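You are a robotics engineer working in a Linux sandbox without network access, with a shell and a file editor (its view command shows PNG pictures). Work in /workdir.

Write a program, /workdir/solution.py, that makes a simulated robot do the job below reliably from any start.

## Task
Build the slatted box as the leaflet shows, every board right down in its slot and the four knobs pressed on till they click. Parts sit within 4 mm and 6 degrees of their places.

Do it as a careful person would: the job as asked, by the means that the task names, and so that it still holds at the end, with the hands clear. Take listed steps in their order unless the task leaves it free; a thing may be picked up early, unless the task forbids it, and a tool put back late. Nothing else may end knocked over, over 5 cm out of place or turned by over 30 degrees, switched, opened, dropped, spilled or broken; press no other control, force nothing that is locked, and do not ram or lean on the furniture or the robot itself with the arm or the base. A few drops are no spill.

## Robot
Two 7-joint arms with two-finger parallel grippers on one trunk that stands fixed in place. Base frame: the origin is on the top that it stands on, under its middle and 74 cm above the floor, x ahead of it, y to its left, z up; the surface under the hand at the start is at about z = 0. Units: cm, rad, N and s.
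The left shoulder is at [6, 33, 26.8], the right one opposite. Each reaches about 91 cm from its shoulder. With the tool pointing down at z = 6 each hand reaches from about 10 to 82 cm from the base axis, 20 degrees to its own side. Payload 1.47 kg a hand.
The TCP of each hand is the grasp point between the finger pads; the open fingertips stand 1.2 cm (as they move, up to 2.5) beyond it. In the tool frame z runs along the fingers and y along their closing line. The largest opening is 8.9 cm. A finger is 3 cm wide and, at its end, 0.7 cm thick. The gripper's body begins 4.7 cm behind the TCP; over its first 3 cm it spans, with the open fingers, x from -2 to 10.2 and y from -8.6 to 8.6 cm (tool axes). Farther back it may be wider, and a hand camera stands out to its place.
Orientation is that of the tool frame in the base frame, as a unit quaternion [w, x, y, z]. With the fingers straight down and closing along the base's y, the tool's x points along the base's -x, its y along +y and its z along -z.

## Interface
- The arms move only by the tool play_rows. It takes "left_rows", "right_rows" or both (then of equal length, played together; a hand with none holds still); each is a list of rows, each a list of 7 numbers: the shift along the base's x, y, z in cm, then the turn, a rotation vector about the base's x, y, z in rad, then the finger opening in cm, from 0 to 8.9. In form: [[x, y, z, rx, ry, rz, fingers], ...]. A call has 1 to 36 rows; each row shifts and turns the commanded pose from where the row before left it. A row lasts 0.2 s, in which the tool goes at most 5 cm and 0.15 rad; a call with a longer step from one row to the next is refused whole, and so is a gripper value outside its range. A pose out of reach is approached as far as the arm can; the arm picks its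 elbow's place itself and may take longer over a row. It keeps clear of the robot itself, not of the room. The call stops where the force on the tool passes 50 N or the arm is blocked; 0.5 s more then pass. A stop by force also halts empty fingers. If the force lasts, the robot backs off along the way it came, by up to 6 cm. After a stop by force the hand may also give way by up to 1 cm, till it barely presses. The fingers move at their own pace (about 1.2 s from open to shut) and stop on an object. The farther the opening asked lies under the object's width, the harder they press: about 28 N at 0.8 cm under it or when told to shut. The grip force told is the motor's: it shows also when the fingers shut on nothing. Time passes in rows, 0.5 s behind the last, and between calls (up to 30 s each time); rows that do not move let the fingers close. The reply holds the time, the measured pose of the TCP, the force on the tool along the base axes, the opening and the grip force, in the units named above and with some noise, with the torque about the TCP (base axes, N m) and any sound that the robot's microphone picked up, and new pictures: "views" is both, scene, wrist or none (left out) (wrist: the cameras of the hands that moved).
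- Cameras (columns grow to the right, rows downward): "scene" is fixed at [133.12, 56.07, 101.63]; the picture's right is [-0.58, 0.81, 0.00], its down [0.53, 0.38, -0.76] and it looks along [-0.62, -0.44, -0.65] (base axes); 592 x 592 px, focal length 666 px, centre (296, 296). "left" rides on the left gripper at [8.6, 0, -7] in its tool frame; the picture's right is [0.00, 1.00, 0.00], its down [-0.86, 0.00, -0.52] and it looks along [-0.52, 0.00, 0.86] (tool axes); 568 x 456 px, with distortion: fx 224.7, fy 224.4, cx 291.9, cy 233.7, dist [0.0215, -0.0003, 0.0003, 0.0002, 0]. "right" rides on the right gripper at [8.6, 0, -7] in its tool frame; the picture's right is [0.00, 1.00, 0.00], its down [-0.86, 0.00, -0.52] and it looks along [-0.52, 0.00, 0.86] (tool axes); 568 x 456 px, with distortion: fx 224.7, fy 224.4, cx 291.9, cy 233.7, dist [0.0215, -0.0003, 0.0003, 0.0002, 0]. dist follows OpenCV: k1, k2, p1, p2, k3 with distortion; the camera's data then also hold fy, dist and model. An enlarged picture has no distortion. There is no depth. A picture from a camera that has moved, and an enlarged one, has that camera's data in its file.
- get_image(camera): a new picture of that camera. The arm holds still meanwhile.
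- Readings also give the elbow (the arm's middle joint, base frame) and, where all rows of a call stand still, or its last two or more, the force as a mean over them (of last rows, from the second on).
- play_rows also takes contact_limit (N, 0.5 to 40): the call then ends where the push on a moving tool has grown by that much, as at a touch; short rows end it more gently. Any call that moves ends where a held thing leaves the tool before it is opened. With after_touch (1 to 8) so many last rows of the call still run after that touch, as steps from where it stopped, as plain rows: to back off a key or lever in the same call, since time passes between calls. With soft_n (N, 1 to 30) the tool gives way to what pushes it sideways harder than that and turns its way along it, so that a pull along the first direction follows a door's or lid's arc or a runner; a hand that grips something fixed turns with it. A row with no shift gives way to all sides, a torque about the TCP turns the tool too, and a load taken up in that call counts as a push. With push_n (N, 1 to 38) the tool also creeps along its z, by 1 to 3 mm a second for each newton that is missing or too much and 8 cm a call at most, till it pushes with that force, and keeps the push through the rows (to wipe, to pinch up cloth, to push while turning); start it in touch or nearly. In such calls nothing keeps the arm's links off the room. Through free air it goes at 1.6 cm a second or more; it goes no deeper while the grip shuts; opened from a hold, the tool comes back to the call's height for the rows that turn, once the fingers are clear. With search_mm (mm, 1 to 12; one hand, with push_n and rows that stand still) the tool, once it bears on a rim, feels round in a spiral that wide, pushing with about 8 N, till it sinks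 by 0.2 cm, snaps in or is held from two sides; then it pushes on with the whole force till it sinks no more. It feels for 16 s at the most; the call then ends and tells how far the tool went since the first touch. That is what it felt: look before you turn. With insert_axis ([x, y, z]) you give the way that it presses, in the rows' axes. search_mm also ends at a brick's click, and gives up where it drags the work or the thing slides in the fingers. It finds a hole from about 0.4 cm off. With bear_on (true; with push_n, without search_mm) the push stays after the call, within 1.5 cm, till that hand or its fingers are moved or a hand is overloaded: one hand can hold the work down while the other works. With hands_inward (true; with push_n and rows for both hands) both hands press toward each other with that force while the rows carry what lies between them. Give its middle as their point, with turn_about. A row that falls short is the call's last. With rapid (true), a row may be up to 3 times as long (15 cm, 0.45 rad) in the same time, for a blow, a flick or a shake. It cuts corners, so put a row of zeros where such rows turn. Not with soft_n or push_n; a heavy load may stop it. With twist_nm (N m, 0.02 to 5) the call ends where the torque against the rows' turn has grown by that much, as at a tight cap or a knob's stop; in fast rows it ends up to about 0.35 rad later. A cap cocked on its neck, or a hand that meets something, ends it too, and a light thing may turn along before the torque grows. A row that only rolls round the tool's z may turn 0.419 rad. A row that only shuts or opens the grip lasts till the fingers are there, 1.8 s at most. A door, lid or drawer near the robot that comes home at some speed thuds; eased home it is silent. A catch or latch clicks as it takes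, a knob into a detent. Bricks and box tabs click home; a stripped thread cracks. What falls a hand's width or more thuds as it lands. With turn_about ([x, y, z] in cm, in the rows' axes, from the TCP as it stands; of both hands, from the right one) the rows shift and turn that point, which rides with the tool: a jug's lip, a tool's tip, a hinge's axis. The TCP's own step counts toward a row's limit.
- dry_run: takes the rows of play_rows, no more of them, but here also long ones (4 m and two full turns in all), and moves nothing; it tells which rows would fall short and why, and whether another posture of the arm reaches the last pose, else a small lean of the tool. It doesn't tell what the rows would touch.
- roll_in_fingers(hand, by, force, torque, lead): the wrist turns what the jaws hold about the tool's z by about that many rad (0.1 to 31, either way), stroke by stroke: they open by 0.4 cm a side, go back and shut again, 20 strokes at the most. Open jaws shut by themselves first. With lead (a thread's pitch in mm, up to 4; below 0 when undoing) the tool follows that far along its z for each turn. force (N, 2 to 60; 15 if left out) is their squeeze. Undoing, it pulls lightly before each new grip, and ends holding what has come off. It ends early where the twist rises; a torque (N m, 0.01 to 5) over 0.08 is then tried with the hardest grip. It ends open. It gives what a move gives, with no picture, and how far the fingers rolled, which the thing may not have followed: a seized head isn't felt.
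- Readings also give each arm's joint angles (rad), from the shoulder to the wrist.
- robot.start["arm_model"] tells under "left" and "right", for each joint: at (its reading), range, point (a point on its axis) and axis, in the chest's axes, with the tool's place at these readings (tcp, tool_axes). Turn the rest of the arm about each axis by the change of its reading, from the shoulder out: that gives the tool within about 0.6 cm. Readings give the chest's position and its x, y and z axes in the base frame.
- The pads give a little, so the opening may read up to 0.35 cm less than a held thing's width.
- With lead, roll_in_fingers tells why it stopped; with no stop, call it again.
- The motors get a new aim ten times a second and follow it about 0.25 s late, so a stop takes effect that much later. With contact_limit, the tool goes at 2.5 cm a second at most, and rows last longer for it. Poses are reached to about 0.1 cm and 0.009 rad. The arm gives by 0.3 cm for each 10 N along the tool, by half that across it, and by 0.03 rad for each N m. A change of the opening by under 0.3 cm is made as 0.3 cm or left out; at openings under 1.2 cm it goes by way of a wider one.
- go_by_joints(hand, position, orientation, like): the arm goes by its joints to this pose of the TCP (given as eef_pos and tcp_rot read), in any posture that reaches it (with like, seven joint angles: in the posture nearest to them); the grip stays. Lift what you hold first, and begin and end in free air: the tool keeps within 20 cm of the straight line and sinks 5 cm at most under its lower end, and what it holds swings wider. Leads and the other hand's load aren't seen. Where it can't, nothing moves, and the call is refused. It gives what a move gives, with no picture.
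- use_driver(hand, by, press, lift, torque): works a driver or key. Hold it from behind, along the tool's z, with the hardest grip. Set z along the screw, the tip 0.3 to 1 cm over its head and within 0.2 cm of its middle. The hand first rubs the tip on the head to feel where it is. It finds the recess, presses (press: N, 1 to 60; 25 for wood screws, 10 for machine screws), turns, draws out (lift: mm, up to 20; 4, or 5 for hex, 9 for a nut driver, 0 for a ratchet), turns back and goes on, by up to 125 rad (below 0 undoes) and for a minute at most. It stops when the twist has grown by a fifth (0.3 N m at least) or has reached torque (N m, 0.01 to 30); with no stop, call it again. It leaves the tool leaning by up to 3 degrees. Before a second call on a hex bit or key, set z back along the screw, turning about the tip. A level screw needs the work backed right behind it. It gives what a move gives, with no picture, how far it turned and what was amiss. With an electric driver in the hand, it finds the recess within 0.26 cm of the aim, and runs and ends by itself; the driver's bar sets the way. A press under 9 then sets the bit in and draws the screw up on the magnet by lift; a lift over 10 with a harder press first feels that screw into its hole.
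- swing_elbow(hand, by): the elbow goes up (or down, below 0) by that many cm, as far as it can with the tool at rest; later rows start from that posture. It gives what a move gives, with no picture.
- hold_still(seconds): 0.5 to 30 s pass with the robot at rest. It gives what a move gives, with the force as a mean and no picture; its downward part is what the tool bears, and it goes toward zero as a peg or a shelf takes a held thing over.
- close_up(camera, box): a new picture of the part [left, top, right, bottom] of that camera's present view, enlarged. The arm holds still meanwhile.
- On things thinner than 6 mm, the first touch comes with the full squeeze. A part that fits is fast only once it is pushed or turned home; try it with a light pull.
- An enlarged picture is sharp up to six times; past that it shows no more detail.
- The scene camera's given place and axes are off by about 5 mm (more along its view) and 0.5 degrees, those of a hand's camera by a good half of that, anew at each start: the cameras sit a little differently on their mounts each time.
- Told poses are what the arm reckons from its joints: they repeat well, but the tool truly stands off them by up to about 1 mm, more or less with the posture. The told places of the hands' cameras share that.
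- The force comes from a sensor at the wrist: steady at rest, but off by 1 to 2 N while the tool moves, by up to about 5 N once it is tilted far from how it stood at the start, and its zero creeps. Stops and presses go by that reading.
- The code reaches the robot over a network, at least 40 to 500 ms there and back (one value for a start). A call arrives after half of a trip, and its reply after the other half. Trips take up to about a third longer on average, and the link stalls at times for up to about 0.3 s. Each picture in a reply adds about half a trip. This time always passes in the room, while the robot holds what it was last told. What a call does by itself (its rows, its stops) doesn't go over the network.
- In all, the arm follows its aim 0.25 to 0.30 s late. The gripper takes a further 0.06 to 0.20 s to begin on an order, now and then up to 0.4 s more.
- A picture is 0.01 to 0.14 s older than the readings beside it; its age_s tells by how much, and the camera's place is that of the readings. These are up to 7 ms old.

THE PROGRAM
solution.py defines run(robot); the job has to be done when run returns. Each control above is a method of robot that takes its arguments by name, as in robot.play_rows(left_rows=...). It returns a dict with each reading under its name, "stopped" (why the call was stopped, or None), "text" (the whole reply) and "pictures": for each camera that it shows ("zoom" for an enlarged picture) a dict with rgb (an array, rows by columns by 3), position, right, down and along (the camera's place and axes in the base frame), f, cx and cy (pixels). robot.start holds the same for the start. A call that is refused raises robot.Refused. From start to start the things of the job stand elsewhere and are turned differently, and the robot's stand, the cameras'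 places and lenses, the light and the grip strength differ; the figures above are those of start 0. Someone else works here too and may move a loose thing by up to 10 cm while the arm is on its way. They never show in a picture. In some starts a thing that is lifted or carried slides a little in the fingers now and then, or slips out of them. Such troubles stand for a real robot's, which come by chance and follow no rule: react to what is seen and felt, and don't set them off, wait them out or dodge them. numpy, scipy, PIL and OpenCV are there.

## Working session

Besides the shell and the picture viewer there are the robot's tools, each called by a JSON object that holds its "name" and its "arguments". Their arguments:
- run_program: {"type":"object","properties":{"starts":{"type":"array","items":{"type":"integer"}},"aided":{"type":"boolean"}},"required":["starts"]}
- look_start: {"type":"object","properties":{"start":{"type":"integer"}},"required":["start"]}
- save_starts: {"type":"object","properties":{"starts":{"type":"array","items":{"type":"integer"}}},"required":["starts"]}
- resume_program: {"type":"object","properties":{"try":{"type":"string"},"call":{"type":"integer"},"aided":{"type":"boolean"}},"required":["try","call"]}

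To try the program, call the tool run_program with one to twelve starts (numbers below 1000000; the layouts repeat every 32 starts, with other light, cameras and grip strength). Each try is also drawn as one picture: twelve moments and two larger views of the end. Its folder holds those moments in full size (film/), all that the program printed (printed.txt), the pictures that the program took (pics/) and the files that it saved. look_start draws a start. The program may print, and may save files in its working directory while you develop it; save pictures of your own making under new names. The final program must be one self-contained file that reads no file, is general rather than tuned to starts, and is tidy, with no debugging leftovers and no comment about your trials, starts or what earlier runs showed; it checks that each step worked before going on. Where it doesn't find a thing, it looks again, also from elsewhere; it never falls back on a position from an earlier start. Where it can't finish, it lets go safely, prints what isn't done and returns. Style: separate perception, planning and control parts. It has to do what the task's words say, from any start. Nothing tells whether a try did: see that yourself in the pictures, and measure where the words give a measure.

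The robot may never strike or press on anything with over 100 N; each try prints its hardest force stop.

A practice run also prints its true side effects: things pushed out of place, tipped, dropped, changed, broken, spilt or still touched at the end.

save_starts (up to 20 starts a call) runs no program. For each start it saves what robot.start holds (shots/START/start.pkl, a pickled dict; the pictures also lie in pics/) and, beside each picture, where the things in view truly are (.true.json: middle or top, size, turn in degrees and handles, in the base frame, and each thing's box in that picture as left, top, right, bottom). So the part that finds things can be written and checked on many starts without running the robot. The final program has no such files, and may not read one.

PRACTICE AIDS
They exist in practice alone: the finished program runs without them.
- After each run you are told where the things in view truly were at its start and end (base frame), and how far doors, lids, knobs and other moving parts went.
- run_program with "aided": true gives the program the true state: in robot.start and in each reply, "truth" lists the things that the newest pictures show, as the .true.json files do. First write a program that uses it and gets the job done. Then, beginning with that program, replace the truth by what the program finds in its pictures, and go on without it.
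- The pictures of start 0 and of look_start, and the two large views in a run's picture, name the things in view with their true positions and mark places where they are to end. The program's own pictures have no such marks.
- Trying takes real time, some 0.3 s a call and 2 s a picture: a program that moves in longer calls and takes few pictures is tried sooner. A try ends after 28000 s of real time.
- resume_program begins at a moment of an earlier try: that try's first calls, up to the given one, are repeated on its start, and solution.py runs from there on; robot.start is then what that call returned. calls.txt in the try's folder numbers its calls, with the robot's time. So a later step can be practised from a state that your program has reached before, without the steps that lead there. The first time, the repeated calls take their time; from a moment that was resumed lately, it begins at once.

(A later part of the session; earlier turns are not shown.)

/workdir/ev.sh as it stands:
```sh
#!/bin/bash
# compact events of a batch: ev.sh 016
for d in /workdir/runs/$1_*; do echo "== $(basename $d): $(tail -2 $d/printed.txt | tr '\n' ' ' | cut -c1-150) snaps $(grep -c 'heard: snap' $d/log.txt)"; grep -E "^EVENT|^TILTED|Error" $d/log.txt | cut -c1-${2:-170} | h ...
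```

{"name": "run_program", "arguments": {"starts": [2,8,14,35,0,11,31,42], "aided": true}}

```text
start 2: the program ran to its end; ended at 641 s after 261 calls; force stops 0; side effects: none; picture: runs/016_start2/film.png
truly, at the start (base frame, cm): mortised floor board middle [56.9, 1.5, 0.9], turned -45.0 degrees; corner post middle [61.8, 41.7, 6.8], turned -155.0 degrees; corner post middle [59.1, 47.3, 6.8], turned 115.0 degrees; corner post middle [53.5, 44.7, 6.8], turned -155.0 degrees; corner post middle [56.2, 39.1, 6.8], turned -65.0 degrees; side slat middle [54.4, -30.4, 2.8], turned 68.0 degrees; side slat middle [62.2, -33.6, 2.8], turned 68.0 degrees; side slat middle [58.3, -32.0, 2.8], turned 68.0 degrees; side slat middle [50.5, -28.8, 2.8], turned 68.0 degrees; end board middle [45.6, 22.7, 5.4], turned -178.0 degrees; end board middle [45.3, 31.3, 5.4], turned -178.0 degrees; divider board middle [45.4, 27.0, 5.4], turned -178.0 degrees; post knob middle [27.6, -34.3, 1.2], turned -103.0 degrees; post knob middle [34.3, -29.7, 1.2], turned -121.0 degrees; post knob middle [38.7, -20.9, 1.2], turned 76.0 degrees; post knob middle [34.3, -10.5, 1.2], turned 78.0 degrees
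truly, at the end (base frame, cm): mortised floor board middle [56.9, 1.5, 0.9], turned -45.0 degrees; corner post middle [53.6, 13.4, 6.4], turned -135.0 degrees; corner post middle [60.1, -10.4, 6.4], turned 45.0 degrees; corner post middle [68.8, -1.6, 6.4], turned 135.0 degrees; corner post middle [44.9, 4.6, 6.4], turned -44.0 degrees; side slat middle [61.3, 6.1, 4.1], turned -45.0 degrees; side slat middle [52.3, -3.1, 4.1], turned -44.0 degrees; side slat middle [58.3, -32.0, 2.8], turned 68.0 degrees; side slat middle [67.7, 8.6, 0.4], turned 137.0 degrees; end board middle [64.8, -6.2, 6.4], turned -135.0 degrees; end board middle [49.0, 9.2, 6.4], turned -134.0 degrees; divider board middle [56.8, 1.5, 5.2], turned -135.0 degrees; post knob middle [27.6, -34.3, 1.2], turned -103.0 degrees; post knob middle [34.3, -29.7, 1.2], turned -121.0 degrees; post knob middle [38.7, -20.9, 1.2], turned 76.0 degrees; post knob middle [34.3, -10.5, 1.2], turned 78.0 degrees
Not done: dropped
calls 261 real 906 cpu 58

start 8: the program ran to its end; ended at 809 s after 333 calls; force stops 0; side effects: none; picture: runs/016_start8/film.png
truly, at the start (base frame, cm): mortised floor board middle [54.1, -17.9, 0.9], turned 102.0 degrees; corner post middle [59.7, 24.5, 6.8], turned -162.0 degrees; corner post middle [57.8, 30.4, 6.8], turned 108.0 degrees; corner post middle [51.9, 28.5, 6.8], turned -162.0 degrees; corner post middle [53.8, 22.6, 6.8], turned -72.0 degrees; side slat middle [59.8, -46.5, 2.8], turned 63.0 degrees; side slat middle [67.2, -50.4, 2.8], turned 63.0 degrees; side slat middle [63.5, -48.4, 2.8], turned 63.0 degrees; side slat middle [56.0, -44.6, 2.8], turned 63.0 degrees; end board middle [47.8, 2.6, 5.4], turned -153.0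 degrees; end board middle [43.9, 10.3, 5.4], turned -153.0 degrees; divider board middle [45.8, 6.4, 5.4], turned -153.0 degrees; post knob middle [45.5, -47.7, 1.2], turned 59.0 degrees; post knob middle [44.9, -39.6, 1.2], turned -145.0 degrees; post knob middle [23.3, -31.7, 1.2], turned 120.0 degrees; post knob middle [37.5, -25.5, 1.2], turned -10.0 degrees
truly, at the end (base frame, cm): mortised floor board middle [54.1, -17.9, 0.9], turned 102.0 degrees; corner post middle [62.5, -27.0, 6.4], turned 102.0 degrees; corner post middle [50.3, -29.6, 6.4], turned 12.0 degrees; corner post middle [57.9, -6.1, 6.4], turned -168.0 degrees; corner post middle [45.8, -8.7, 6.4], turned -78.0 degrees; side slat middle [60.6, -16.5, 4.1], turned 102.0 degrees; side slat middle [47.8, -19.2, 4.1], turned 102.0 degrees; side slat middle [47.8, -19.2, 8.7], turned 102.0 degrees; side slat middle [60.6, -16.5, 8.7], turned 102.0 degrees; end board middle [51.7, -7.1, 6.4], turned -168.0 degrees; end board middle [56.4, -28.6, 6.4], turned -168.0 degrees; divider board middle [54.2, -17.9, 5.2], turned -168.0 degrees; post knob middle [45.8, -8.7, 12.4], turned 174.0 degrees; post knob middle [62.5, -27.0, 12.4], turned -130.0 degrees; post knob middle [57.9, -6.1, 12.4], turned -110.0 degrees; post knob middle [50.3, -29.6, 12.4], turned -33.0 degrees
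calls 333 real 1167 cpu 75

start 14: the program ran to its end; ended at 706 s after 287 calls; force stops 0; side effects: none; picture: runs/016_start14/film.png
truly, at the start (base frame, cm): mortised floor board middle [57.3, 10.8, 0.9], turned -164.0 degrees; corner post middle [54.9, 45.3, 6.8], turned 166.0 degrees; corner post middle [56.4, 51.3, 6.8], turned 76.0 degrees; corner post middle [50.3, 52.8, 6.8], turned 166.0 degrees; corner post middle [48.9, 46.7, 6.8], turned -104.0 degrees; side slat middle [60.4, -14.3, 2.8], turned 64.0 degrees; side slat middle [67.9, -18.0, 2.8], turned 64.0 degrees; side slat middle [64.1, -16.2, 2.8], turned 64.0 degrees; side slat middle [56.6, -12.5, 2.8], turned 64.0 degrees; end board middle [49.2, 27.4, 5.4], turned 156.0 degrees; end board middle [52.7, 35.2, 5.4], turned 156.0 degrees; divider board middle [51.0, 31.3, 5.4], turned 156.0 degrees; post knob middle [29.1, -34.4, 1.2], turned -27.0 degrees; post knob middle [43.2, -32.5, 1.2], turned -120.0 degrees; post knob middle [42.6, -20.4, 1.2], turned -177.0 degrees; post knob middle [39.7, -2.5, 1.2], turned -105.0 degrees
truly, at the end (base frame, cm): mortised floor board middle [57.3, 10.8, 0.9], turned -164.0 degrees; corner post middle [65.8, 19.7, 6.4], turned -164.0 degrees; corner post middle [48.8, 1.8, 6.4], turned 16.0 degrees; corner post middle [69.3, 7.8, 6.4], turned 106.0 degrees; corner post middle [45.3, 13.7, 6.4], turned -74.0 degrees; side slat middle [55.5, 17.0, 4.1], turned 16.0 degrees; side slat middle [59.1, 4.6, 4.1], turned 16.0 degrees; side slat middle [59.2, 4.6, 8.7], turned 16.0 degrees; side slat middle [55.6, 17.0, 8.7], turned 16.0 degrees; end board middle [67.8, 13.9, 6.4], turned 106.0 degrees; end board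 middle [46.7, 7.7, 6.4], turned 106.0 degrees; divider board middle [57.3, 10.8, 5.2], turned 107.0 degrees; post knob middle [48.8, 1.8, 12.4], turned 16.0 degrees; post knob middle [45.3, 13.7, 12.4], turned -69.0 degrees; post knob middle [65.8, 19.7, 12.4], turned -142.0 degrees; post knob middle [69.4, 7.8, 12.4], turned -84.0 degrees
calls 287 real 1020 cpu 58

start 35: the program ran to its end; ended at 239 s after 106 calls; force stops 0; side effects: none; picture: runs/016_start35/film.png
truly, at the start (base frame, cm): mortised floor board middle [55.9, -4.5, 0.9], turned -178.0 degrees; corner post middle [43.9, 33.7, 6.8], turned 167.0 degrees; corner post middle [45.3, 39.8, 6.8], turned 77.0 degrees; corner post middle [39.2, 41.2, 6.8], turned 167.0 degrees; corner post middle [37.8, 35.1, 6.8], turned -103.0 degrees; side slat middle [57.5, -32.7, 2.8], turned 88.0 degrees; side slat middle [65.9, -33.0, 2.8], turned 88.0 degrees; side slat middle [61.7, -32.9, 2.8], turned 88.0 degrees; side slat middle [53.3, -32.5, 2.8], turned 88.0 degrees; end board middle [51.5, 17.9, 5.4], turned -165.0 degrees; end board middle [49.3, 26.3, 5.4], turned -165.0 degrees; divider board middle [50.4, 22.1, 5.4], turned -165.0 degrees; post knob middle [22.7, -29.0, 1.2], turned 96.0 degrees; post knob middle [42.9, -33.0, 1.2], turned 130.0 degrees; post knob middle [41.8, -18.6, 1.2], turned -82.0 degrees; post knob middle [47.8, -23.7, 1.2], turned 137.0 degrees
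truly, at the end (base frame, cm): mortised floor board middle [55.9, -4.5, 0.9], turned -178.0 degrees; corner post middle [66.4, 1.9, 6.4], turned -179.0 degrees; corner post middle [45.4, -11.0, 6.4], turned 2.0 degrees; corner post middle [66.8, -10.4, 6.4], turned 92.0 degrees; corner post middle [51.0, 1.6, 3.1], turned -87.0 degrees; side slat middle [57.5, -32.7, 2.8], turned 88.0 degrees; side slat middle [65.9, -33.0, 2.8], turned 88.0 degrees; side slat middle [61.7, -32.9, 2.8], turned 88.0 degrees; side slat middle [53.3, -32.5, 2.8], turned 88.0 degrees; end board middle [51.5, 17.9, 5.4], turned -165.0 degrees; end board middle [49.3, 26.3, 5.4], turned -165.0 degrees; divider board middle [50.4, 22.1, 5.4], turned -165.0 degrees; post knob middle [22.7, -29.0, 1.2], turned 96.0 degrees; post knob middle [42.9, -33.0, 1.2], turned 130.0 degrees; post knob middle [41.8, -18.6, 1.2], turned -82.0 degrees; post knob middle [47.8, -23.7, 1.2], turned 137.0 degrees
Not done: dropped
calls 106 real 316 cpu 29

start 0: the program ran to its end; ended at 404 s after 204 calls; force stops 0; side effects: none; picture: runs/016_start0/film.png
truly, at the start (base frame, cm): mortised floor board middle [59.5, -13.8, 0.9], turned 0.0 degrees; corner post middle [49.9, 32.6, 6.8], turned -177.0 degrees; corner post middle [49.6, 38.8, 6.8], turned 93.0 degrees; corner post middle [43.4, 38.4, 6.8], turned -177.0 degrees; corner post middle [43.7, 32.2, 6.8], turned -87.0 degrees; side slat middle [57.7, -37.5, 2.8], turned 75.0 degrees; side slat middle [65.8, -39.6, 2.8], turned 75.0 degrees; side slat middle [61.7, -38.6, 2.8], turned 75.0 degrees; side slat middle [53.6, -36.4, 2.8], turned 75.0 degrees; end board middle [58.9, 16.7, 5.4], turned 176.0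 degrees; end board middle [59.5, 25.3, 5.4], turned 176.0 degrees; divider board middle [59.2, 21.0, 5.4], turned 176.0 degrees; post knob middle [46.6, -43.2, 1.2], turned -106.0 degrees; post knob middle [45.3, -36.4, 1.2], turned 110.0 degrees; post knob middle [44.0, -25.6, 1.2], turned 63.0 degrees; post knob middle [37.4, -10.3, 1.2], turned -71.0 degrees
truly, at the end (base frame, cm): mortised floor board middle [59.5, -13.8, 0.9], turned 0.0 degrees; corner post middle [70.2, -7.7, 6.4], turned 180.0 degrees; corner post middle [48.8, -20.0, 6.4], turned 0.0 degrees; corner post middle [48.9, -7.6, 6.4], turned -90.0 degrees; corner post middle [70.2, -20.1, 6.4], turned 90.0 degrees; side slat middle [57.7, -37.5, 2.8], turned 75.0 degrees; side slat middle [65.8, -39.6, 2.8], turned 75.0 degrees; side slat middle [61.7, -38.6, 2.8], turned 75.0 degrees; side slat middle [53.6, -36.4, 2.8], turned 75.0 degrees; end board middle [58.9, 16.7, 5.4], turned 176.0 degrees; end board middle [59.5, 25.3, 5.4], turned 176.0 degrees; divider board middle [59.5, -13.5, 6.0], turned 90.0 degrees; post knob middle [46.6, -43.2, 1.2], turned -106.0 degrees; post knob middle [45.3, -36.4, 1.2], turned 110.0 degrees; post knob middle [44.0, -25.6, 1.2], turned 63.0 degrees; post knob middle [37.4, -10.3, 1.2], turned -71.0 degrees
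Not done: a divider doesn't go right down
calls 204 real 610 cpu 41

start 11: the program ran to its end; ended at 857 s after 359 calls; force stops 0; side effects: none; picture: runs/016_start11/film.png
truly, at the start (base frame, cm): mortised floor board middle [58.6, -13.1, 0.9], turned 77.0 degrees; corner post middle [64.1, 23.4, 6.8], turned 155.0 degrees; corner post middle [66.7, 29.0, 6.8], turned 65.0 degrees; corner post middle [61.1, 31.7, 6.8], turned 155.0 degrees; corner post middle [58.5, 26.1, 6.8], turned -115.0 degrees; side slat middle [58.9, -42.3, 2.8], turned 79.0 degrees; side slat middle [67.2, -43.9, 2.8], turned 79.0 degrees; side slat middle [63.1, -43.1, 2.8], turned 79.0 degrees; side slat middle [54.8, -41.6, 2.8], turned 79.0 degrees; end board middle [52.3, 5.5, 5.4], turned 180.0 degrees; end board middle [52.4, 14.1, 5.4], turned 180.0 degrees; divider board middle [52.3, 9.8, 5.4], turned 180.0 degrees; post knob middle [38.6, -58.2, 1.2], turned 118.0 degrees; post knob middle [45.0, -36.8, 1.2], turned 169.0 degrees; post knob middle [41.1, -41.7, 1.2], turned 173.0 degrees; post knob middle [42.9, -28.4, 1.2], turned 123.0 degrees
truly, at the end (base frame, cm): mortised floor board middle [58.6, -13.1, 0.9], turned 76.0 degrees; corner post middle [62.1, -25.0, 6.4], turned 76.0 degrees; corner post middle [55.2, -1.3, 6.4], turned -104.0 degrees; corner post middle [50.1, -22.1, 6.4], turned -14.0 degrees; corner post middle [67.2, -4.2, 6.4], turned 166.0 degrees; side slat middle [64.9, -14.7, 4.1], turned 76.0 degrees; side slat middle [52.3, -11.6, 4.1], turned 76.0 degrees; side slat middle [52.3, -11.7, 8.7], turned 76.0 degrees; side slat middle [64.9, -14.7, 8.7], turned 76.0 degrees; end board middle [56.1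, -23.8, 6.4], turned 166.0 degrees; end board middle [61.3, -2.4, 6.4], turned 167.0 degrees; divider board middle [58.7, -13.1, 5.2], turned 166.0 degrees; post knob middle [50.1, -22.1, 12.4], turned 170.0 degrees; post knob middle [55.2, -1.3, 12.4], turned -148.0 degrees; post knob middle [67.2, -4.2, 12.4], turned -141.0 degrees; post knob middle [62.1, -25.0, 12.4], turned 120.0 degrees
calls 359 real 1173 cpu 81

start 31: the program ran to its end; ended at 729 s after 337 calls; force stops 0; side effects: none; picture: runs/016_start31/film.png
truly, at the start (base frame, cm): mortised floor board middle [58.0, 0.6, 0.9], turned 131.0 degrees; corner post middle [46.4, 40.3, 6.8], turned -163.0 degrees; corner post middle [44.6, 46.2, 6.8], turned 107.0 degrees; corner post middle [38.7, 44.5, 6.8], turned -163.0 degrees; corner post middle [40.5, 38.5, 6.8], turned -73.0 degrees; side slat middle [47.9, -30.0, 2.8], turned 83.0 degrees; side slat middle [56.3, -31.0, 2.8], turned 83.0 degrees; side slat middle [52.1, -30.5, 2.8], turned 83.0 degrees; side slat middle [43.8, -29.5, 2.8], turned 83.0 degrees; end board middle [48.0, 21.6, 5.4], turned 155.0 degrees; end board middle [51.7, 29.4, 5.4], turned 155.0 degrees; divider board middle [49.9, 25.5, 5.4], turned 155.0 degrees; post knob middle [25.4, -44.3, 1.2], turned 45.0 degrees; post knob middle [39.8, -12.1, 1.2], turned 156.0 degrees; slat holder middle [50.0, -30.2, 1.2], turned 83.0 degrees; board holder middle [49.9, 25.5, 1.2], turned 65.0 degrees
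truly, at the end (base frame, cm): mortised floor board middle [58.0, 0.6, 0.9], turned 131.0 degrees; corner post middle [55.6, 12.7, 6.4], turned -139.0 degrees; corner post middle [60.4, -11.6, 6.4], turned 40.0 degrees; corner post middle [69.7, -3.4, 6.4], turned 132.0 degrees; corner post middle [46.2, 4.5, 6.4], turned -49.0 degrees; side slat middle [62.8, 4.8, 4.1], turned -49.0 degrees; side slat middle [53.1, -3.7, 4.1], turned -49.0 degrees; side slat middle [53.1, -3.8, 8.7], turned -49.0 degrees; side slat middle [62.9, 4.7, 8.7], turned 131.0 degrees; end board middle [65.3, -7.7, 6.4], turned -139.0 degrees; end board middle [50.8, 8.9, 6.4], turned -139.0 degrees; divider board middle [58.0, 0.5, 5.2], turned -139.0 degrees; post knob middle [60.4, -11.6, 12.4], turned 102.0 degrees; post knob middle [46.2, 4.5, 12.4], turned -70.0 degrees; post knob middle [55.6, 12.7, 12.4], turned -82.0 degrees; post knob middle [69.7, -3.4, 12.4], turned 151.0 degrees
calls 337 real 1032 cpu 65

start 42: the program ran to its end; ended at 785 s after 339 calls; force stops 0; side effects: none; picture: runs/016_start42/film.png
truly, at the start (base frame, cm): mortised floor board middle [55.3, 0.7, 0.9], turned 135.0 degrees; corner post middle [43.2, 35.2, 6.8], turned -157.0 degrees; corner post middle [40.7, 40.9, 6.8], turned 113.0 degrees; corner post middle [35.0, 38.5, 6.8], turned -157.0 degrees; corner post middle [37.5, 32.8, 6.8], turned -67.0 degrees; side slat middle [57.1, -32.1, 2.8], turned 104.0 degrees; side slat middle [65.2, -30.1, 2.8], turned 104.0 degrees; side slat middle [61.2, -31.1, 2.8], turned 104.0 degrees; side slat middle [53.0, -33.1, 2.8], turned 104.0 degrees; end board middle [60.3, 22.7, 5.4], turned -169.0 degrees; end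 board middle [58.7, 31.1, 5.4], turned -169.0 degrees; divider board middle [59.5, 26.9, 5.4], turned -169.0 degrees; post knob middle [35.0, -39.7, 1.2], turned 113.0 degrees; post knob middle [43.2, -22.0, 1.2], turned -110.0 degrees; post knob middle [46.3, -31.1, 1.2], turned -1.0 degrees; post knob middle [36.5, -21.7, 1.2], turned 118.0 degrees
truly, at the end (base frame, cm): mortised floor board middle [55.3, 0.7, 0.9], turned 135.0 degrees; corner post middle [67.3, -2.4, 6.4], turned 135.0 degrees; corner post middle [43.4, 3.9, 6.4], turned -45.0 degrees; corner post middle [52.1, 12.7, 6.4], turned -135.0 degrees; corner post middle [58.5, -11.2, 6.4], turned 44.0 degrees; side slat middle [59.9, 5.3, 4.1], turned -45.0 degrees; side slat middle [50.7, -3.8, 4.1], turned 135.0 degrees; side slat middle [50.7, -3.8, 8.7], turned 135.0 degrees; side slat middle [60.0, 5.2, 8.7], turned -45.0 degrees; end board middle [47.6, 8.6, 6.4], turned -135.0 degrees; end board middle [63.2, -7.0, 6.4], turned -135.0 degrees; divider board middle [55.3, 0.7, 5.2], turned -135.0 degrees; post knob middle [58.5, -11.2, 12.4], turned 142.0 degrees; post knob middle [43.4, 3.9, 12.4], turned -78.0 degrees; post knob middle [67.3, -2.4, 12.4], turned 27.0 degrees; post knob middle [52.1, 12.7, 12.4], turned 155.0 degrees
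calls 339 real 1091 cpu 62
```

```bash
cd /workdir; ./ev.sh 016
```

```text
== 016_start0: Not done: a divider doesn't go right down calls 204 real 610 cpu 41  snaps 0
EVENT #126 insert ['', 'divider', ''] -> False
EVENT #133 insert ['', 'divider', ''] -> False
EVENT #141 insert ['', 'divider', ''] -> False
EVENT #148 insert ['', 'divider', ''] -> False
EVENT #159 misfit ['', 'divider'] -> 1.05
EVENT #166 press_down ['', 'divider', ''] -> 0.85
EVENT #166 confirm ['', 'divider'] -> False
EVENT #178 misfit ['', 'divider'] -> 1.29
EVENT #185 press_down ['', 'divider', ''] -> 0.87
EVENT #185 confirm ['', 'divider'] -> False
EVENT #197 misfit ['', 'divider'] -> 1.09
EVENT #204 press_down ['', 'divider', ''] -> 0.93
EVENT #204 confirm ['', 'divider'] -> False
== 016_start11: calls 359 real 1173 cpu 81  snaps 4
== 016_start14: calls 287 real 1020 cpu 58  snaps 4
EVENT #173 misfit ['', 'cream slat'] -> 0.51
EVENT #180 press_down ['', 'cream slat', ''] -> -0.4
EVENT #193 misfit ['', 'cream slat'] -> 0.53
EVENT #200 press_down ['', 'cream slat', ''] -> -0.35
== 016_start2: Not done: dropped calls 261 real 906 cpu 58  snaps 0
EVENT #62 insert ['', 'post', ''] -> False
EVENT #190 t=467 [54.47, -5.45, 12.13] stopped in row 5 (left hand): the held thing left the tool; the commanded pose is now the measured one
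EVENT #194 recover ['', 'green slat', 'green slat'] -> None
TILTED #235 side slat [60.2, 6.0, 13.3] 129.0 35
EVENT #238 insert ['', 'cream slat', ''] -> False
TILTED #240 side slat [61.4, 5.9, 14.4] 136.0 17
EVENT #243 insert ['', 'cream slat', ''] -> False
TILTED #246 side slat [61.3, 6.0, 14.2] 137.0 19
EVENT #249 insert ['', 'cream slat', ''] -> False
EVENT #254 t=623 [59.09, 8.4, 15.34] heard: thud
EVENT #254 t=623 [59.09, 8.4, 15.34] stopped in row 6 (right hand): the held thing left the tool; the commanded pose is now the measured one
TILTED #258 side slat [67.7, 8.6, 0.4] 137.0 90
EVENT #258 misfit ['', 'cream slat'] -> inf
TILTED #261 side slat [67.7, 8.6, 0.4] 137.0 90
== 016_start31: calls 337 real 1032 cpu 65  snaps 4
EVENT #205 misfit ['', 'cream slat'] -> 0.66
EVENT #212 press_down ['', 'cream slat', ''] -> -0.32
EVENT #221 t=491 [52.48, -27.25, 14.18] stopped in row 8 (right hand): the held thing left the tool; the commanded pose is now the measured one
EVENT #225 misfit ['', 'cream slat'] -> 0.38
EVENT #225 recover ['', 'cream slat', 'cream slat'] -> None
EVENT #240 misfit ['', 'cream slat'] -> 0.53
EVENT #247 press_down ['', 'cream slat', ''] -> -0.34
== 016_start35: Not done: dropped calls 106 real 316 cpu 29  snaps 0
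EVENT #85 t=198 [37.91, 35.03, 17.74] stopped in row 7 (left hand): the held thing left the tool; the commanded pose is now the measured one
EVENT #89 recover ['', 'post', 'post'] -> None
EVENT #98 t=225 [45.06, 1.31, 17.66] heard: thud
EVENT #98 t=225 [45.06, 1.31, 17.66] stopped in row 6 (left hand): the held thing left the tool; the commanded pose is now the measured one
TILTED #101 corner post [51.0, 1.6, 3.1] -87.0 90
EVENT #101 misfit ['', 'post'] -> inf
TILTED #106 corner post [51.0, 1.6, 3.1] -87.0 90
EVENT #106 misfit ['', 'post'] -> inf
== 016_start42: calls 339 real 1091 cpu 62  snaps 4
EVENT #39 t=98 [58.63, -11.45, 24.4] the right upper arm leant on something, up to 13 N
EVENT #40 t=100 [58.58, -11.32, 24.4] the right upper arm leant on something, up to 9 N
EVENT #46 insert ['', 'post', ''] -> False
EVENT #54 insert ['', 'post', ''] -> False
EVENT #101 insert ['', 'post', ''] -> False
== 016_start8: calls 333 real 1167 cpu 75  snaps 4
EVENT #243 misfit ['', 'cream slat'] -> 0.45
EVENT #250 press_down ['', 'cream slat', ''] -> -0.41
```

```bash
cd /workdir && ls && wc -l src/*.py && cat src/a_geometry.py src/b_kit.py
```

```text
build.py
colours.pkl
core.py
dv.py
ev.sh
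exp1.py
exp2.py
geo.py
hook.py
j.py
leaflets.pkl
lib0.py
lib1.py
mont.py
pics
pv.py
reach.py
runs
shots
solution.py
src
start0
stats.py
sw.py
t1.py
t10.py
t11.py
t12.py
t13.py
t14.py
t2.py
t3.py
t4.py
t5.py
t6.py
t7.py
t8.py
t9.py
tab.py
tp0.txt
tp1.txt
tplan.py
  152 src/a_geometry.py
  177 src/b_kit.py
  405 src/c_perception.py
  246 src/d_planning.py
  128 src/e_control.py
  285 src/f_job.py
 1393 total
"""Builds the slatted box: posts, divider, end boards, green slats, cream slats, knobs.

Lengths are in cm, angles in degrees unless said otherwise; poses are 4x4 matrices in the base frame.
The parts of this file: geometry, the kit, perception, planning, control, the job.
"""
import itertools
from dataclasses import dataclass
from functools import cached_property, lru_cache

import cv2
import numpy as np
from scipy.ndimage import gaussian_filter1d
from scipy.spatial import ConvexHull
from scipy.spatial.distance import cdist
from scipy.spatial.transform import Rotation


# ======================================================================================================
# Geometry
# ======================================================================================================

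def wrap(angle):
    return (angle + 180.0) % 360.0 - 180.0


def frame(position=(0, 0, 0), yaw=0.0, pitch=0.0, roll=0.0):
    pose = np.eye(4)
    pose[:3, :3] = Rotation.from_euler("ZYX", [yaw, pitch, roll], degrees=True).as_matrix()
    pose[:3, 3] = position
    return pose


def small_motion(step):
    """The pose of a shift step[:3] and a turn step[3:] (a rotation vector, rad)."""
    pose = np.eye(4)
    pose[:3, :3] = Rotation.from_rotvec(step[3:]).as_matrix()
    pose[:3, 3] = step[:3]
    return pose


def inverse(pose):
    return np.linalg.inv(pose)


def apply(pose, points):
    return np.asarray(points, float) @ pose[:3, :3].T + pose[:3, 3]


def shifted(pose, shift):
    moved = pose.copy()
    moved[:3, 3] += shift
    return moved


def at_height(pose, z):
    return shifted(pose, (0, 0, z - pose[2, 3]))


def yaw_of(pose):
    return np.degrees(np.arctan2(pose[1, 0], pose[0, 0]))


def lean_of(pose):
    return np.degrees(np.arccos(np.clip(pose[2, 2], -1, 1)))


def step_between(first, second):
    """The shift and the turn (a rotation vector, rad), in the base's axes, from one pose to another."""
    return np.r_[(second - first)[:3, 3], Rotation.from_matrix(second[:3, :3] @ first[:3, :3].T).as_rotvec()]


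def stepped(pose, step):
    moved = shifted(pose, step[:3])
    moved[:3, :3] = Rotation.from_rotvec(step[3:]).as_matrix() @ pose[:3, :3]
    return moved


def tool_pose(position, heading, tilt=0.0):
    """The tool pointing down with its camera toward `heading`, the fingers tilted that way by `tilt`."""
    return frame(position, heading, -tilt, 180.0)


def heading_of(tool):
    return np.degrees(np.arctan2(tool[0, 1], -tool[1, 1]))


def tilt_of(tool):
    return np.degrees(np.arctan2(tool[2, 0], -tool[2, 2]))


class Solid:
    """A convex body of one colour; its skin is a set of points spread over it."""

    def __init__(self, corners, colour):
        hull = ConvexHull(np.asarray(corners, float))
        self.corners = hull.points[hull.vertices]
        self.planes = np.unique(np.round(hull.equations, 6), axis=0)
        self.colour = colour
        self.centre = (self.corners.min(0) + self.corners.max(0)) / 2
        self.radius = np.linalg.norm(self.corners - self.centre, axis=1).max()
        ribs = {tuple(sorted(pair)) for face in hull.simplices for pair in itertools.combinations(face, 2)}
        skin = np.vstack([np.linspace(a, b, 2 + int(np.linalg.norm(b - a) / 0.6))
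                          for a, b in hull.points[sorted(ribs)]])
        self.skin = skin[np.unique(np.round(skin / 0.4), axis=0, return_index=True)[1]]

    def distance(self, points):
        """How far points lie outside the nearest face; below zero inside."""
        return (points @ self.planes[:, :3].T + self.planes[:, 3]).max(1)

    def entry(self, origin, rays):
        """How far unit rays go from the origin till they meet the body; infinite where they miss it."""
        depth = np.full(len(rays), np.inf)
        offset = self.centre - origin
        near = np.flatnonzero(offset @ offset - np.maximum(rays @ offset, 0) ** 2 <= self.radius ** 2)
        if len(near):
            slope = rays[near] @ self.planes[:, :3].T
            slope[np.abs(slope) < 1e-9] = 1e-9
            reach = -(self.planes[:, :3] @ origin + self.planes[:, 3]) / slope
            enter = np.where(slope < 0, reach, -np.inf).max(1)
            leave = np.where(slope > 0, reach, np.inf).min(1)
            depth[near] = np.where((enter < leave) & (enter > 0), enter, np.inf)
        return depth


def block(xs, ys, zs, colour, top_bevel=0.0):
    corners = [(x, y, z) for x in xs for y in ys for z in (zs[0], zs[1] - top_bevel)]
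    corners += [(x, y, zs[1]) for x in (xs[0] + top_bevel, xs[1] - top_bevel)
                for y in (ys[0] + top_bevel, ys[1] - top_bevel)]
    return Solid(corners, colour)


def turned(profile, colour, sides=24):
    """A body of revolution about z from (radius, z) pairs."""
    angles = np.linspace(0, 2 * np.pi, sides, endpoint=False)
    return Solid([(r * np.cos(a), r * np.sin(a), z) for r, z in profile for a in angles], colour)


def plank(outline, colour, thickness=0.7, bevel=0.15):
    """A board in the xz plane with bevelled edges, from its convex outline (counter-clockwise)."""
    outline = np.asarray(outline, float)
    along = np.roll(outline, -1, 0) - outline
    inward = np.column_stack([-along[:, 1], along[:, 0]]) / np.linalg.norm(along, axis=1)[:, None]
    before = np.roll(inward, 1, 0)
    face = outline + bevel * (inward + before) / (1 + (inward * before).sum(1))[:, None]
    return Solid([(x, side * y, z) for ring, y in ((outline, thickness / 2 - bevel), (face, thickness / 2))
                  for x, z in ring for side in (-1, 1)], colour)


def clipped_rectangle(xs, zs, cut):
    (x0, x1), (z0, z1) = xs, zs
    return [(x0 + cut, z0), (x1 - cut, z0), (x1, z0 + cut), (x1, z1 - cut),
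            (x1 - cut, z1), (x0 + cut, z1), (x0, z1 - cut), (x0, z0 + cut)]


# ======================================================================================================
# The kit: shapes of the parts (origin under the middle, x along them) and their places in the box
# ======================================================================================================

FLOOR_TOP = 1.8
MORTISE_X, MORTISE_Y = 10.7, 6.2
GROOVE_OFFSET = 0.28          # the grooves lie this far outward of the middle of a post
POST_TENON, POST_TOP, PIN_TOP = 1.2, 10.6, 11.5
POST_LENGTH = POST_TOP - POST_TENON
DIVIDER_TENON = 1.2
BOARD_HEIGHT, SLAT_HEIGHT = 9.2, 4.6
KNOB_RADIUS, KNOB_HEIGHT = 1.45, 2.3
CORNERS = ((-1, -1, 0), (1, -1, 90), (1, 1, 180), (-1, 1, 270))   # with the yaw that faces the grooves in


def post_shape(grooved):
    sections = [((-1.3, 1.3), (-1.3, 1.3))]
    if grooved:
        sections = [((-1.3, 0.6), (-1.3, 0.6)), ((-1.3, 1.3), (-1.3, -0.7)), ((-1.3, -0.7), (-1.3, 1.3)),
                    ((0.15, 1.3), (0.15, 1.3))]
    return [block(xs, ys, (POST_TENON, POST_TOP), "teal", 0.06) for xs, ys in sections] + [
        turned([(0.4, POST_TOP), (0.4, PIN_TOP - 0.12), (0.3, PIN_TOP)], "wood"),
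        block((-0.69, 0.69), (-0.69, 0.69), (0, POST_TENON), "tenon")]


def divider_shape():
    arc = [(4.7 + 1.2 * np.cos(a), 8.0 + 1.2 * np.sin(a)) for a in np.linspace(0, np.pi / 2, 6)]
    outline = [(-5.9, DIVIDER_TENON), (5.9, DIVIDER_TENON)] + arc + [(-x, z) for x, z in arc[::-1]]
    return [plank(outline, "mint"), block((-2.97, 2.97), (-0.33, 0.33), (0, DIVIDER_TENON), "mint")]


def slat_shape(colour):
    ears = [plank(clipped_rectangle(xs, (0, SLAT_HEIGHT), 0.38), colour) for xs in ((-10, -8.45), (8.45, 10))]
    return ears + [plank([(-9.5, 0.3), (9.5, 0.3), (9.5, 4.3), (-9.5, 4.3)], colour)]


def knob_shape():
    dome = [(KNOB_RADIUS * np.cos(a), 1.15 + 1.15 * np.sin(a)) for a in np.linspace(0, 1.45, 7)]
    return [turned([(KNOB_RADIUS, 0)] + dome, "pink")]


def leaflet_shape():
    """The sheet on its stand (origin in the middle of its foot, x out of it) and the larger prints on it."""
    slope = np.radians(60)

    def on_sheet(outline, colour, layer=0.0):
        return Solid([(layer + lift - up * np.cos(slope), across, up * np.sin(slope))
                      for across, up in outline for lift in (0.05, 0.1)], colour)

    def dot(across, up, radius):
        angles = np.linspace(0, 2 * np.pi, 10, endpoint=False)
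        return on_sheet(zip(across + radius * np.cos(angles), up + radius * np.sin(angles)), "pink", 0.1)

    sheet = Solid([(x, y, z) for x, z in ((0, 0), (-15.3, 26.6), (-16.0, 26.2), (-0.8, 0)) for y in (-21.3, 21.3)], "plain")
    return [sheet, block((-17, 0), (-21.3, 21.3), (0, 0.5), "plain"),
            on_sheet([(8.05, 1.0), (19.0, 1.0), (19.0, 8.05), (8.05, 8.05)], "wood"),
            on_sheet([(-15.9, 25.1), (-8.8, 22.3), (-11.5, 18.9), (-18.6, 22.0)], "wood"),
            dot(-8.0, 8.65, 0.8), dot(-1.9, 8.4, 0.45), dot(-3.75, 6.3, 0.45), dot(3.5, 6.3, 0.45),
            *(dot(across, up, 0.6) for across in (8.85, 18.15) for up in (1.85, 7.2))]


SHAPES = {
    "floor": [block((-12.5, 12.5), (-8, 8), (0, FLOOR_TOP), "wood")],
    "post": post_shape(grooved=True),
    "divider": divider_shape(),
    "end board": [plank(clipped_rectangle((-5.5, 5.5), (0, BOARD_HEIGHT), 0.4), "sage")],
    "green slat": slat_shape("sage"),
    "cream slat": slat_shape("cream"),
    "knob": knob_shape(),
    "post holder": [block((-5.2, 5.2), (-5.2, 5.2), (0, 2.2), "wood")],
    "board holder": [block((-5, 5), (-6, 6), (0, 2.4), "wood")],
    "slat holder": [block((-6, 6), (-8, 8), (0, 2.4), "wood")],
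    "leaflet": leaflet_shape(),
}

PLAIN_POST = post_shape(grooved=False)    # stands for a post whose grooves haven't been seen yet

# The holes of the floor board: middle and half sizes.
FLOOR_HOLES = [((sx * MORTISE_X, sy * MORTISE_Y), (0.735, 0.735)) for sx, sy, _ in CORNERS]
FLOOR_HOLES += [((0, 0), (0.39, 3.03))]


# How the parts come: for each holder the depth of its slots and what stands in them.
HOLDERS = {
    "post holder": (1.2, [("post", (x, y, 1.0)) for x in (-3.1, 3.1) for y in (-3.1, 3.1)]),
    "board holder": (1.6, [("end board", (0, -4.3, 0.8)), ("divider", (0, 0, 0.8)), ("end board", (0, 4.3, 0.8))]),
    "slat holder": (1.9, [("cream slat", (0, 6.3, 0.5)), ("green slat", (0, 2.1, 0.5)),
                          ("cream slat", (0, -2.1, 0.5)), ("green slat", (0, -6.3, 0.5))]),
}

# The leaflet's steps in their order: the kind of part, how deep it goes in, its places on the floor board.
STEPS = [
    ("post", POST_TENON,
     [frame((sx * MORTISE_X, sy * MORTISE_Y, FLOOR_TOP - POST_TENON), yaw) for sx, sy, yaw in CORNERS]),
    ("divider", DIVIDER_TENON, [frame((0, 0, FLOOR_TOP - DIVIDER_TENON), 90)]),
    ("end board", POST_LENGTH, [frame((s * (MORTISE_X + GROOVE_OFFSET), 0, FLOOR_TOP), 90) for s in (-1, 1)]),
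    ("green slat", POST_LENGTH, [frame((0, s * (MORTISE_Y + GROOVE_OFFSET), FLOOR_TOP)) for s in (-1, 1)]),
    ("cream slat", POST_LENGTH - SLAT_HEIGHT,
     [frame((0, s * (MORTISE_Y + GROOVE_OFFSET), FLOOR_TOP + SLAT_HEIGHT)) for s in (-1, 1)]),
    ("knob", PIN_TOP - POST_TOP,
     [frame((sx * MORTISE_X, sy * MORTISE_Y, FLOOR_TOP + POST_LENGTH)) for sx, sy, _ in CORNERS]),
]

# The turns about its upright axis that leave a part as it was.
SYMMETRY = {"post": (0,), "divider": (0, 180), "end board": (0, 180), "green slat": (0, 180),
            "cream slat": (0, 180), "knob": tuple(range(0, 360, 15))}
FITTING_TURNS = {**SYMMETRY, "post": (0, 90, 180, 270)}     # with which it goes into a slot at all


class Thing:
    """Something on the table or in a hand, and where it is believed to be."""

    def __init__(self, kind, pose, solids=None, seat=None):
        self.kind = kind
        self.pose = pose
        self.solids = solids or SHAPES[kind]
        self.seat = seat

    @property
    def position(self):
        return self.pose[:3, 3]

    @property
    def support(self):
        """The holder or floor board that it stands in, if any."""
        return self.seat and self.seat.support

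    def corners(self):
        return apply(self.pose, np.vstack([solid.corners for solid in self.solids]))

    def skin(self):
        return apply(self.pose, np.vstack([solid.skin for solid in self.solids]))

    def distance(self, points):
        local = apply(inverse(self.pose), points)
        return np.min([solid.distance(local) for solid in self.solids], axis=0)


@dataclass(eq=False)
class Seat:
    """A place for a part: in the frame of a support, or without one on the table."""
    kind: str
    place: np.ndarray
    support: Thing | None
    depth: float              # how deep the part goes in
    turns: tuple              # the turns with which it may go there

    @property
    def pose(self):
        return self.place if self.support is None else self.support.pose @ self.place


def fingertip_reach(opening):
    """How far the fingertips stand beyond the TCP; the fingers swing on 5.5 cm links."""
    return np.sqrt(5.5 ** 2 - (opening / 2 - 0.89) ** 2) - 3.0


@lru_cache(None)
def hand_shape(opening):
    """The gripper with its camera and wrist, in the tool frame."""
    tip, inner = fingertip_reach(opening), opening / 2
    solids = [Solid([(x * depth, y * width, z) for depth, width, z in ((2.1, 5.0, -4.7), (3.8, 5.6, -14))
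                     for x in (-1, 1) for y in (-1, 1)], "hand"),
              turned([(4.5, -14), (6.0, -20), (6.0, -32)], "hand", sides=10),
              block((-7, -3), (-2.5, 2.5), (-16, -10), "hand")]
    for side in (-1, 1):
        solids += [block((-1.62, 1.62), sorted((side * inner, side * (inner + 0.72))), (tip - 4.6, tip), "hand"),
                   block((-1.1, 1.1), sorted((side * inner, side * (inner + 1.42))), (tip - 4.6, tip - 1.25), "hand"),
                   Solid([(x, side * y, z) for x in (-1.75, 1.75)
                          for y, z in ((inner, tip - 4), (inner + 1.9, tip - 4), (inner + 4.4, tip - 6.2),
                                       (max(inner + 4.4, 6.8), -6.5), (5, -9), (1, -7), (inner, tip - 6))], "hand")]
    return solids


CAMERA_HOUSING = block((6.9, 10.7), (-1.8, 1.8), (-12, -6.0), "hand")
```

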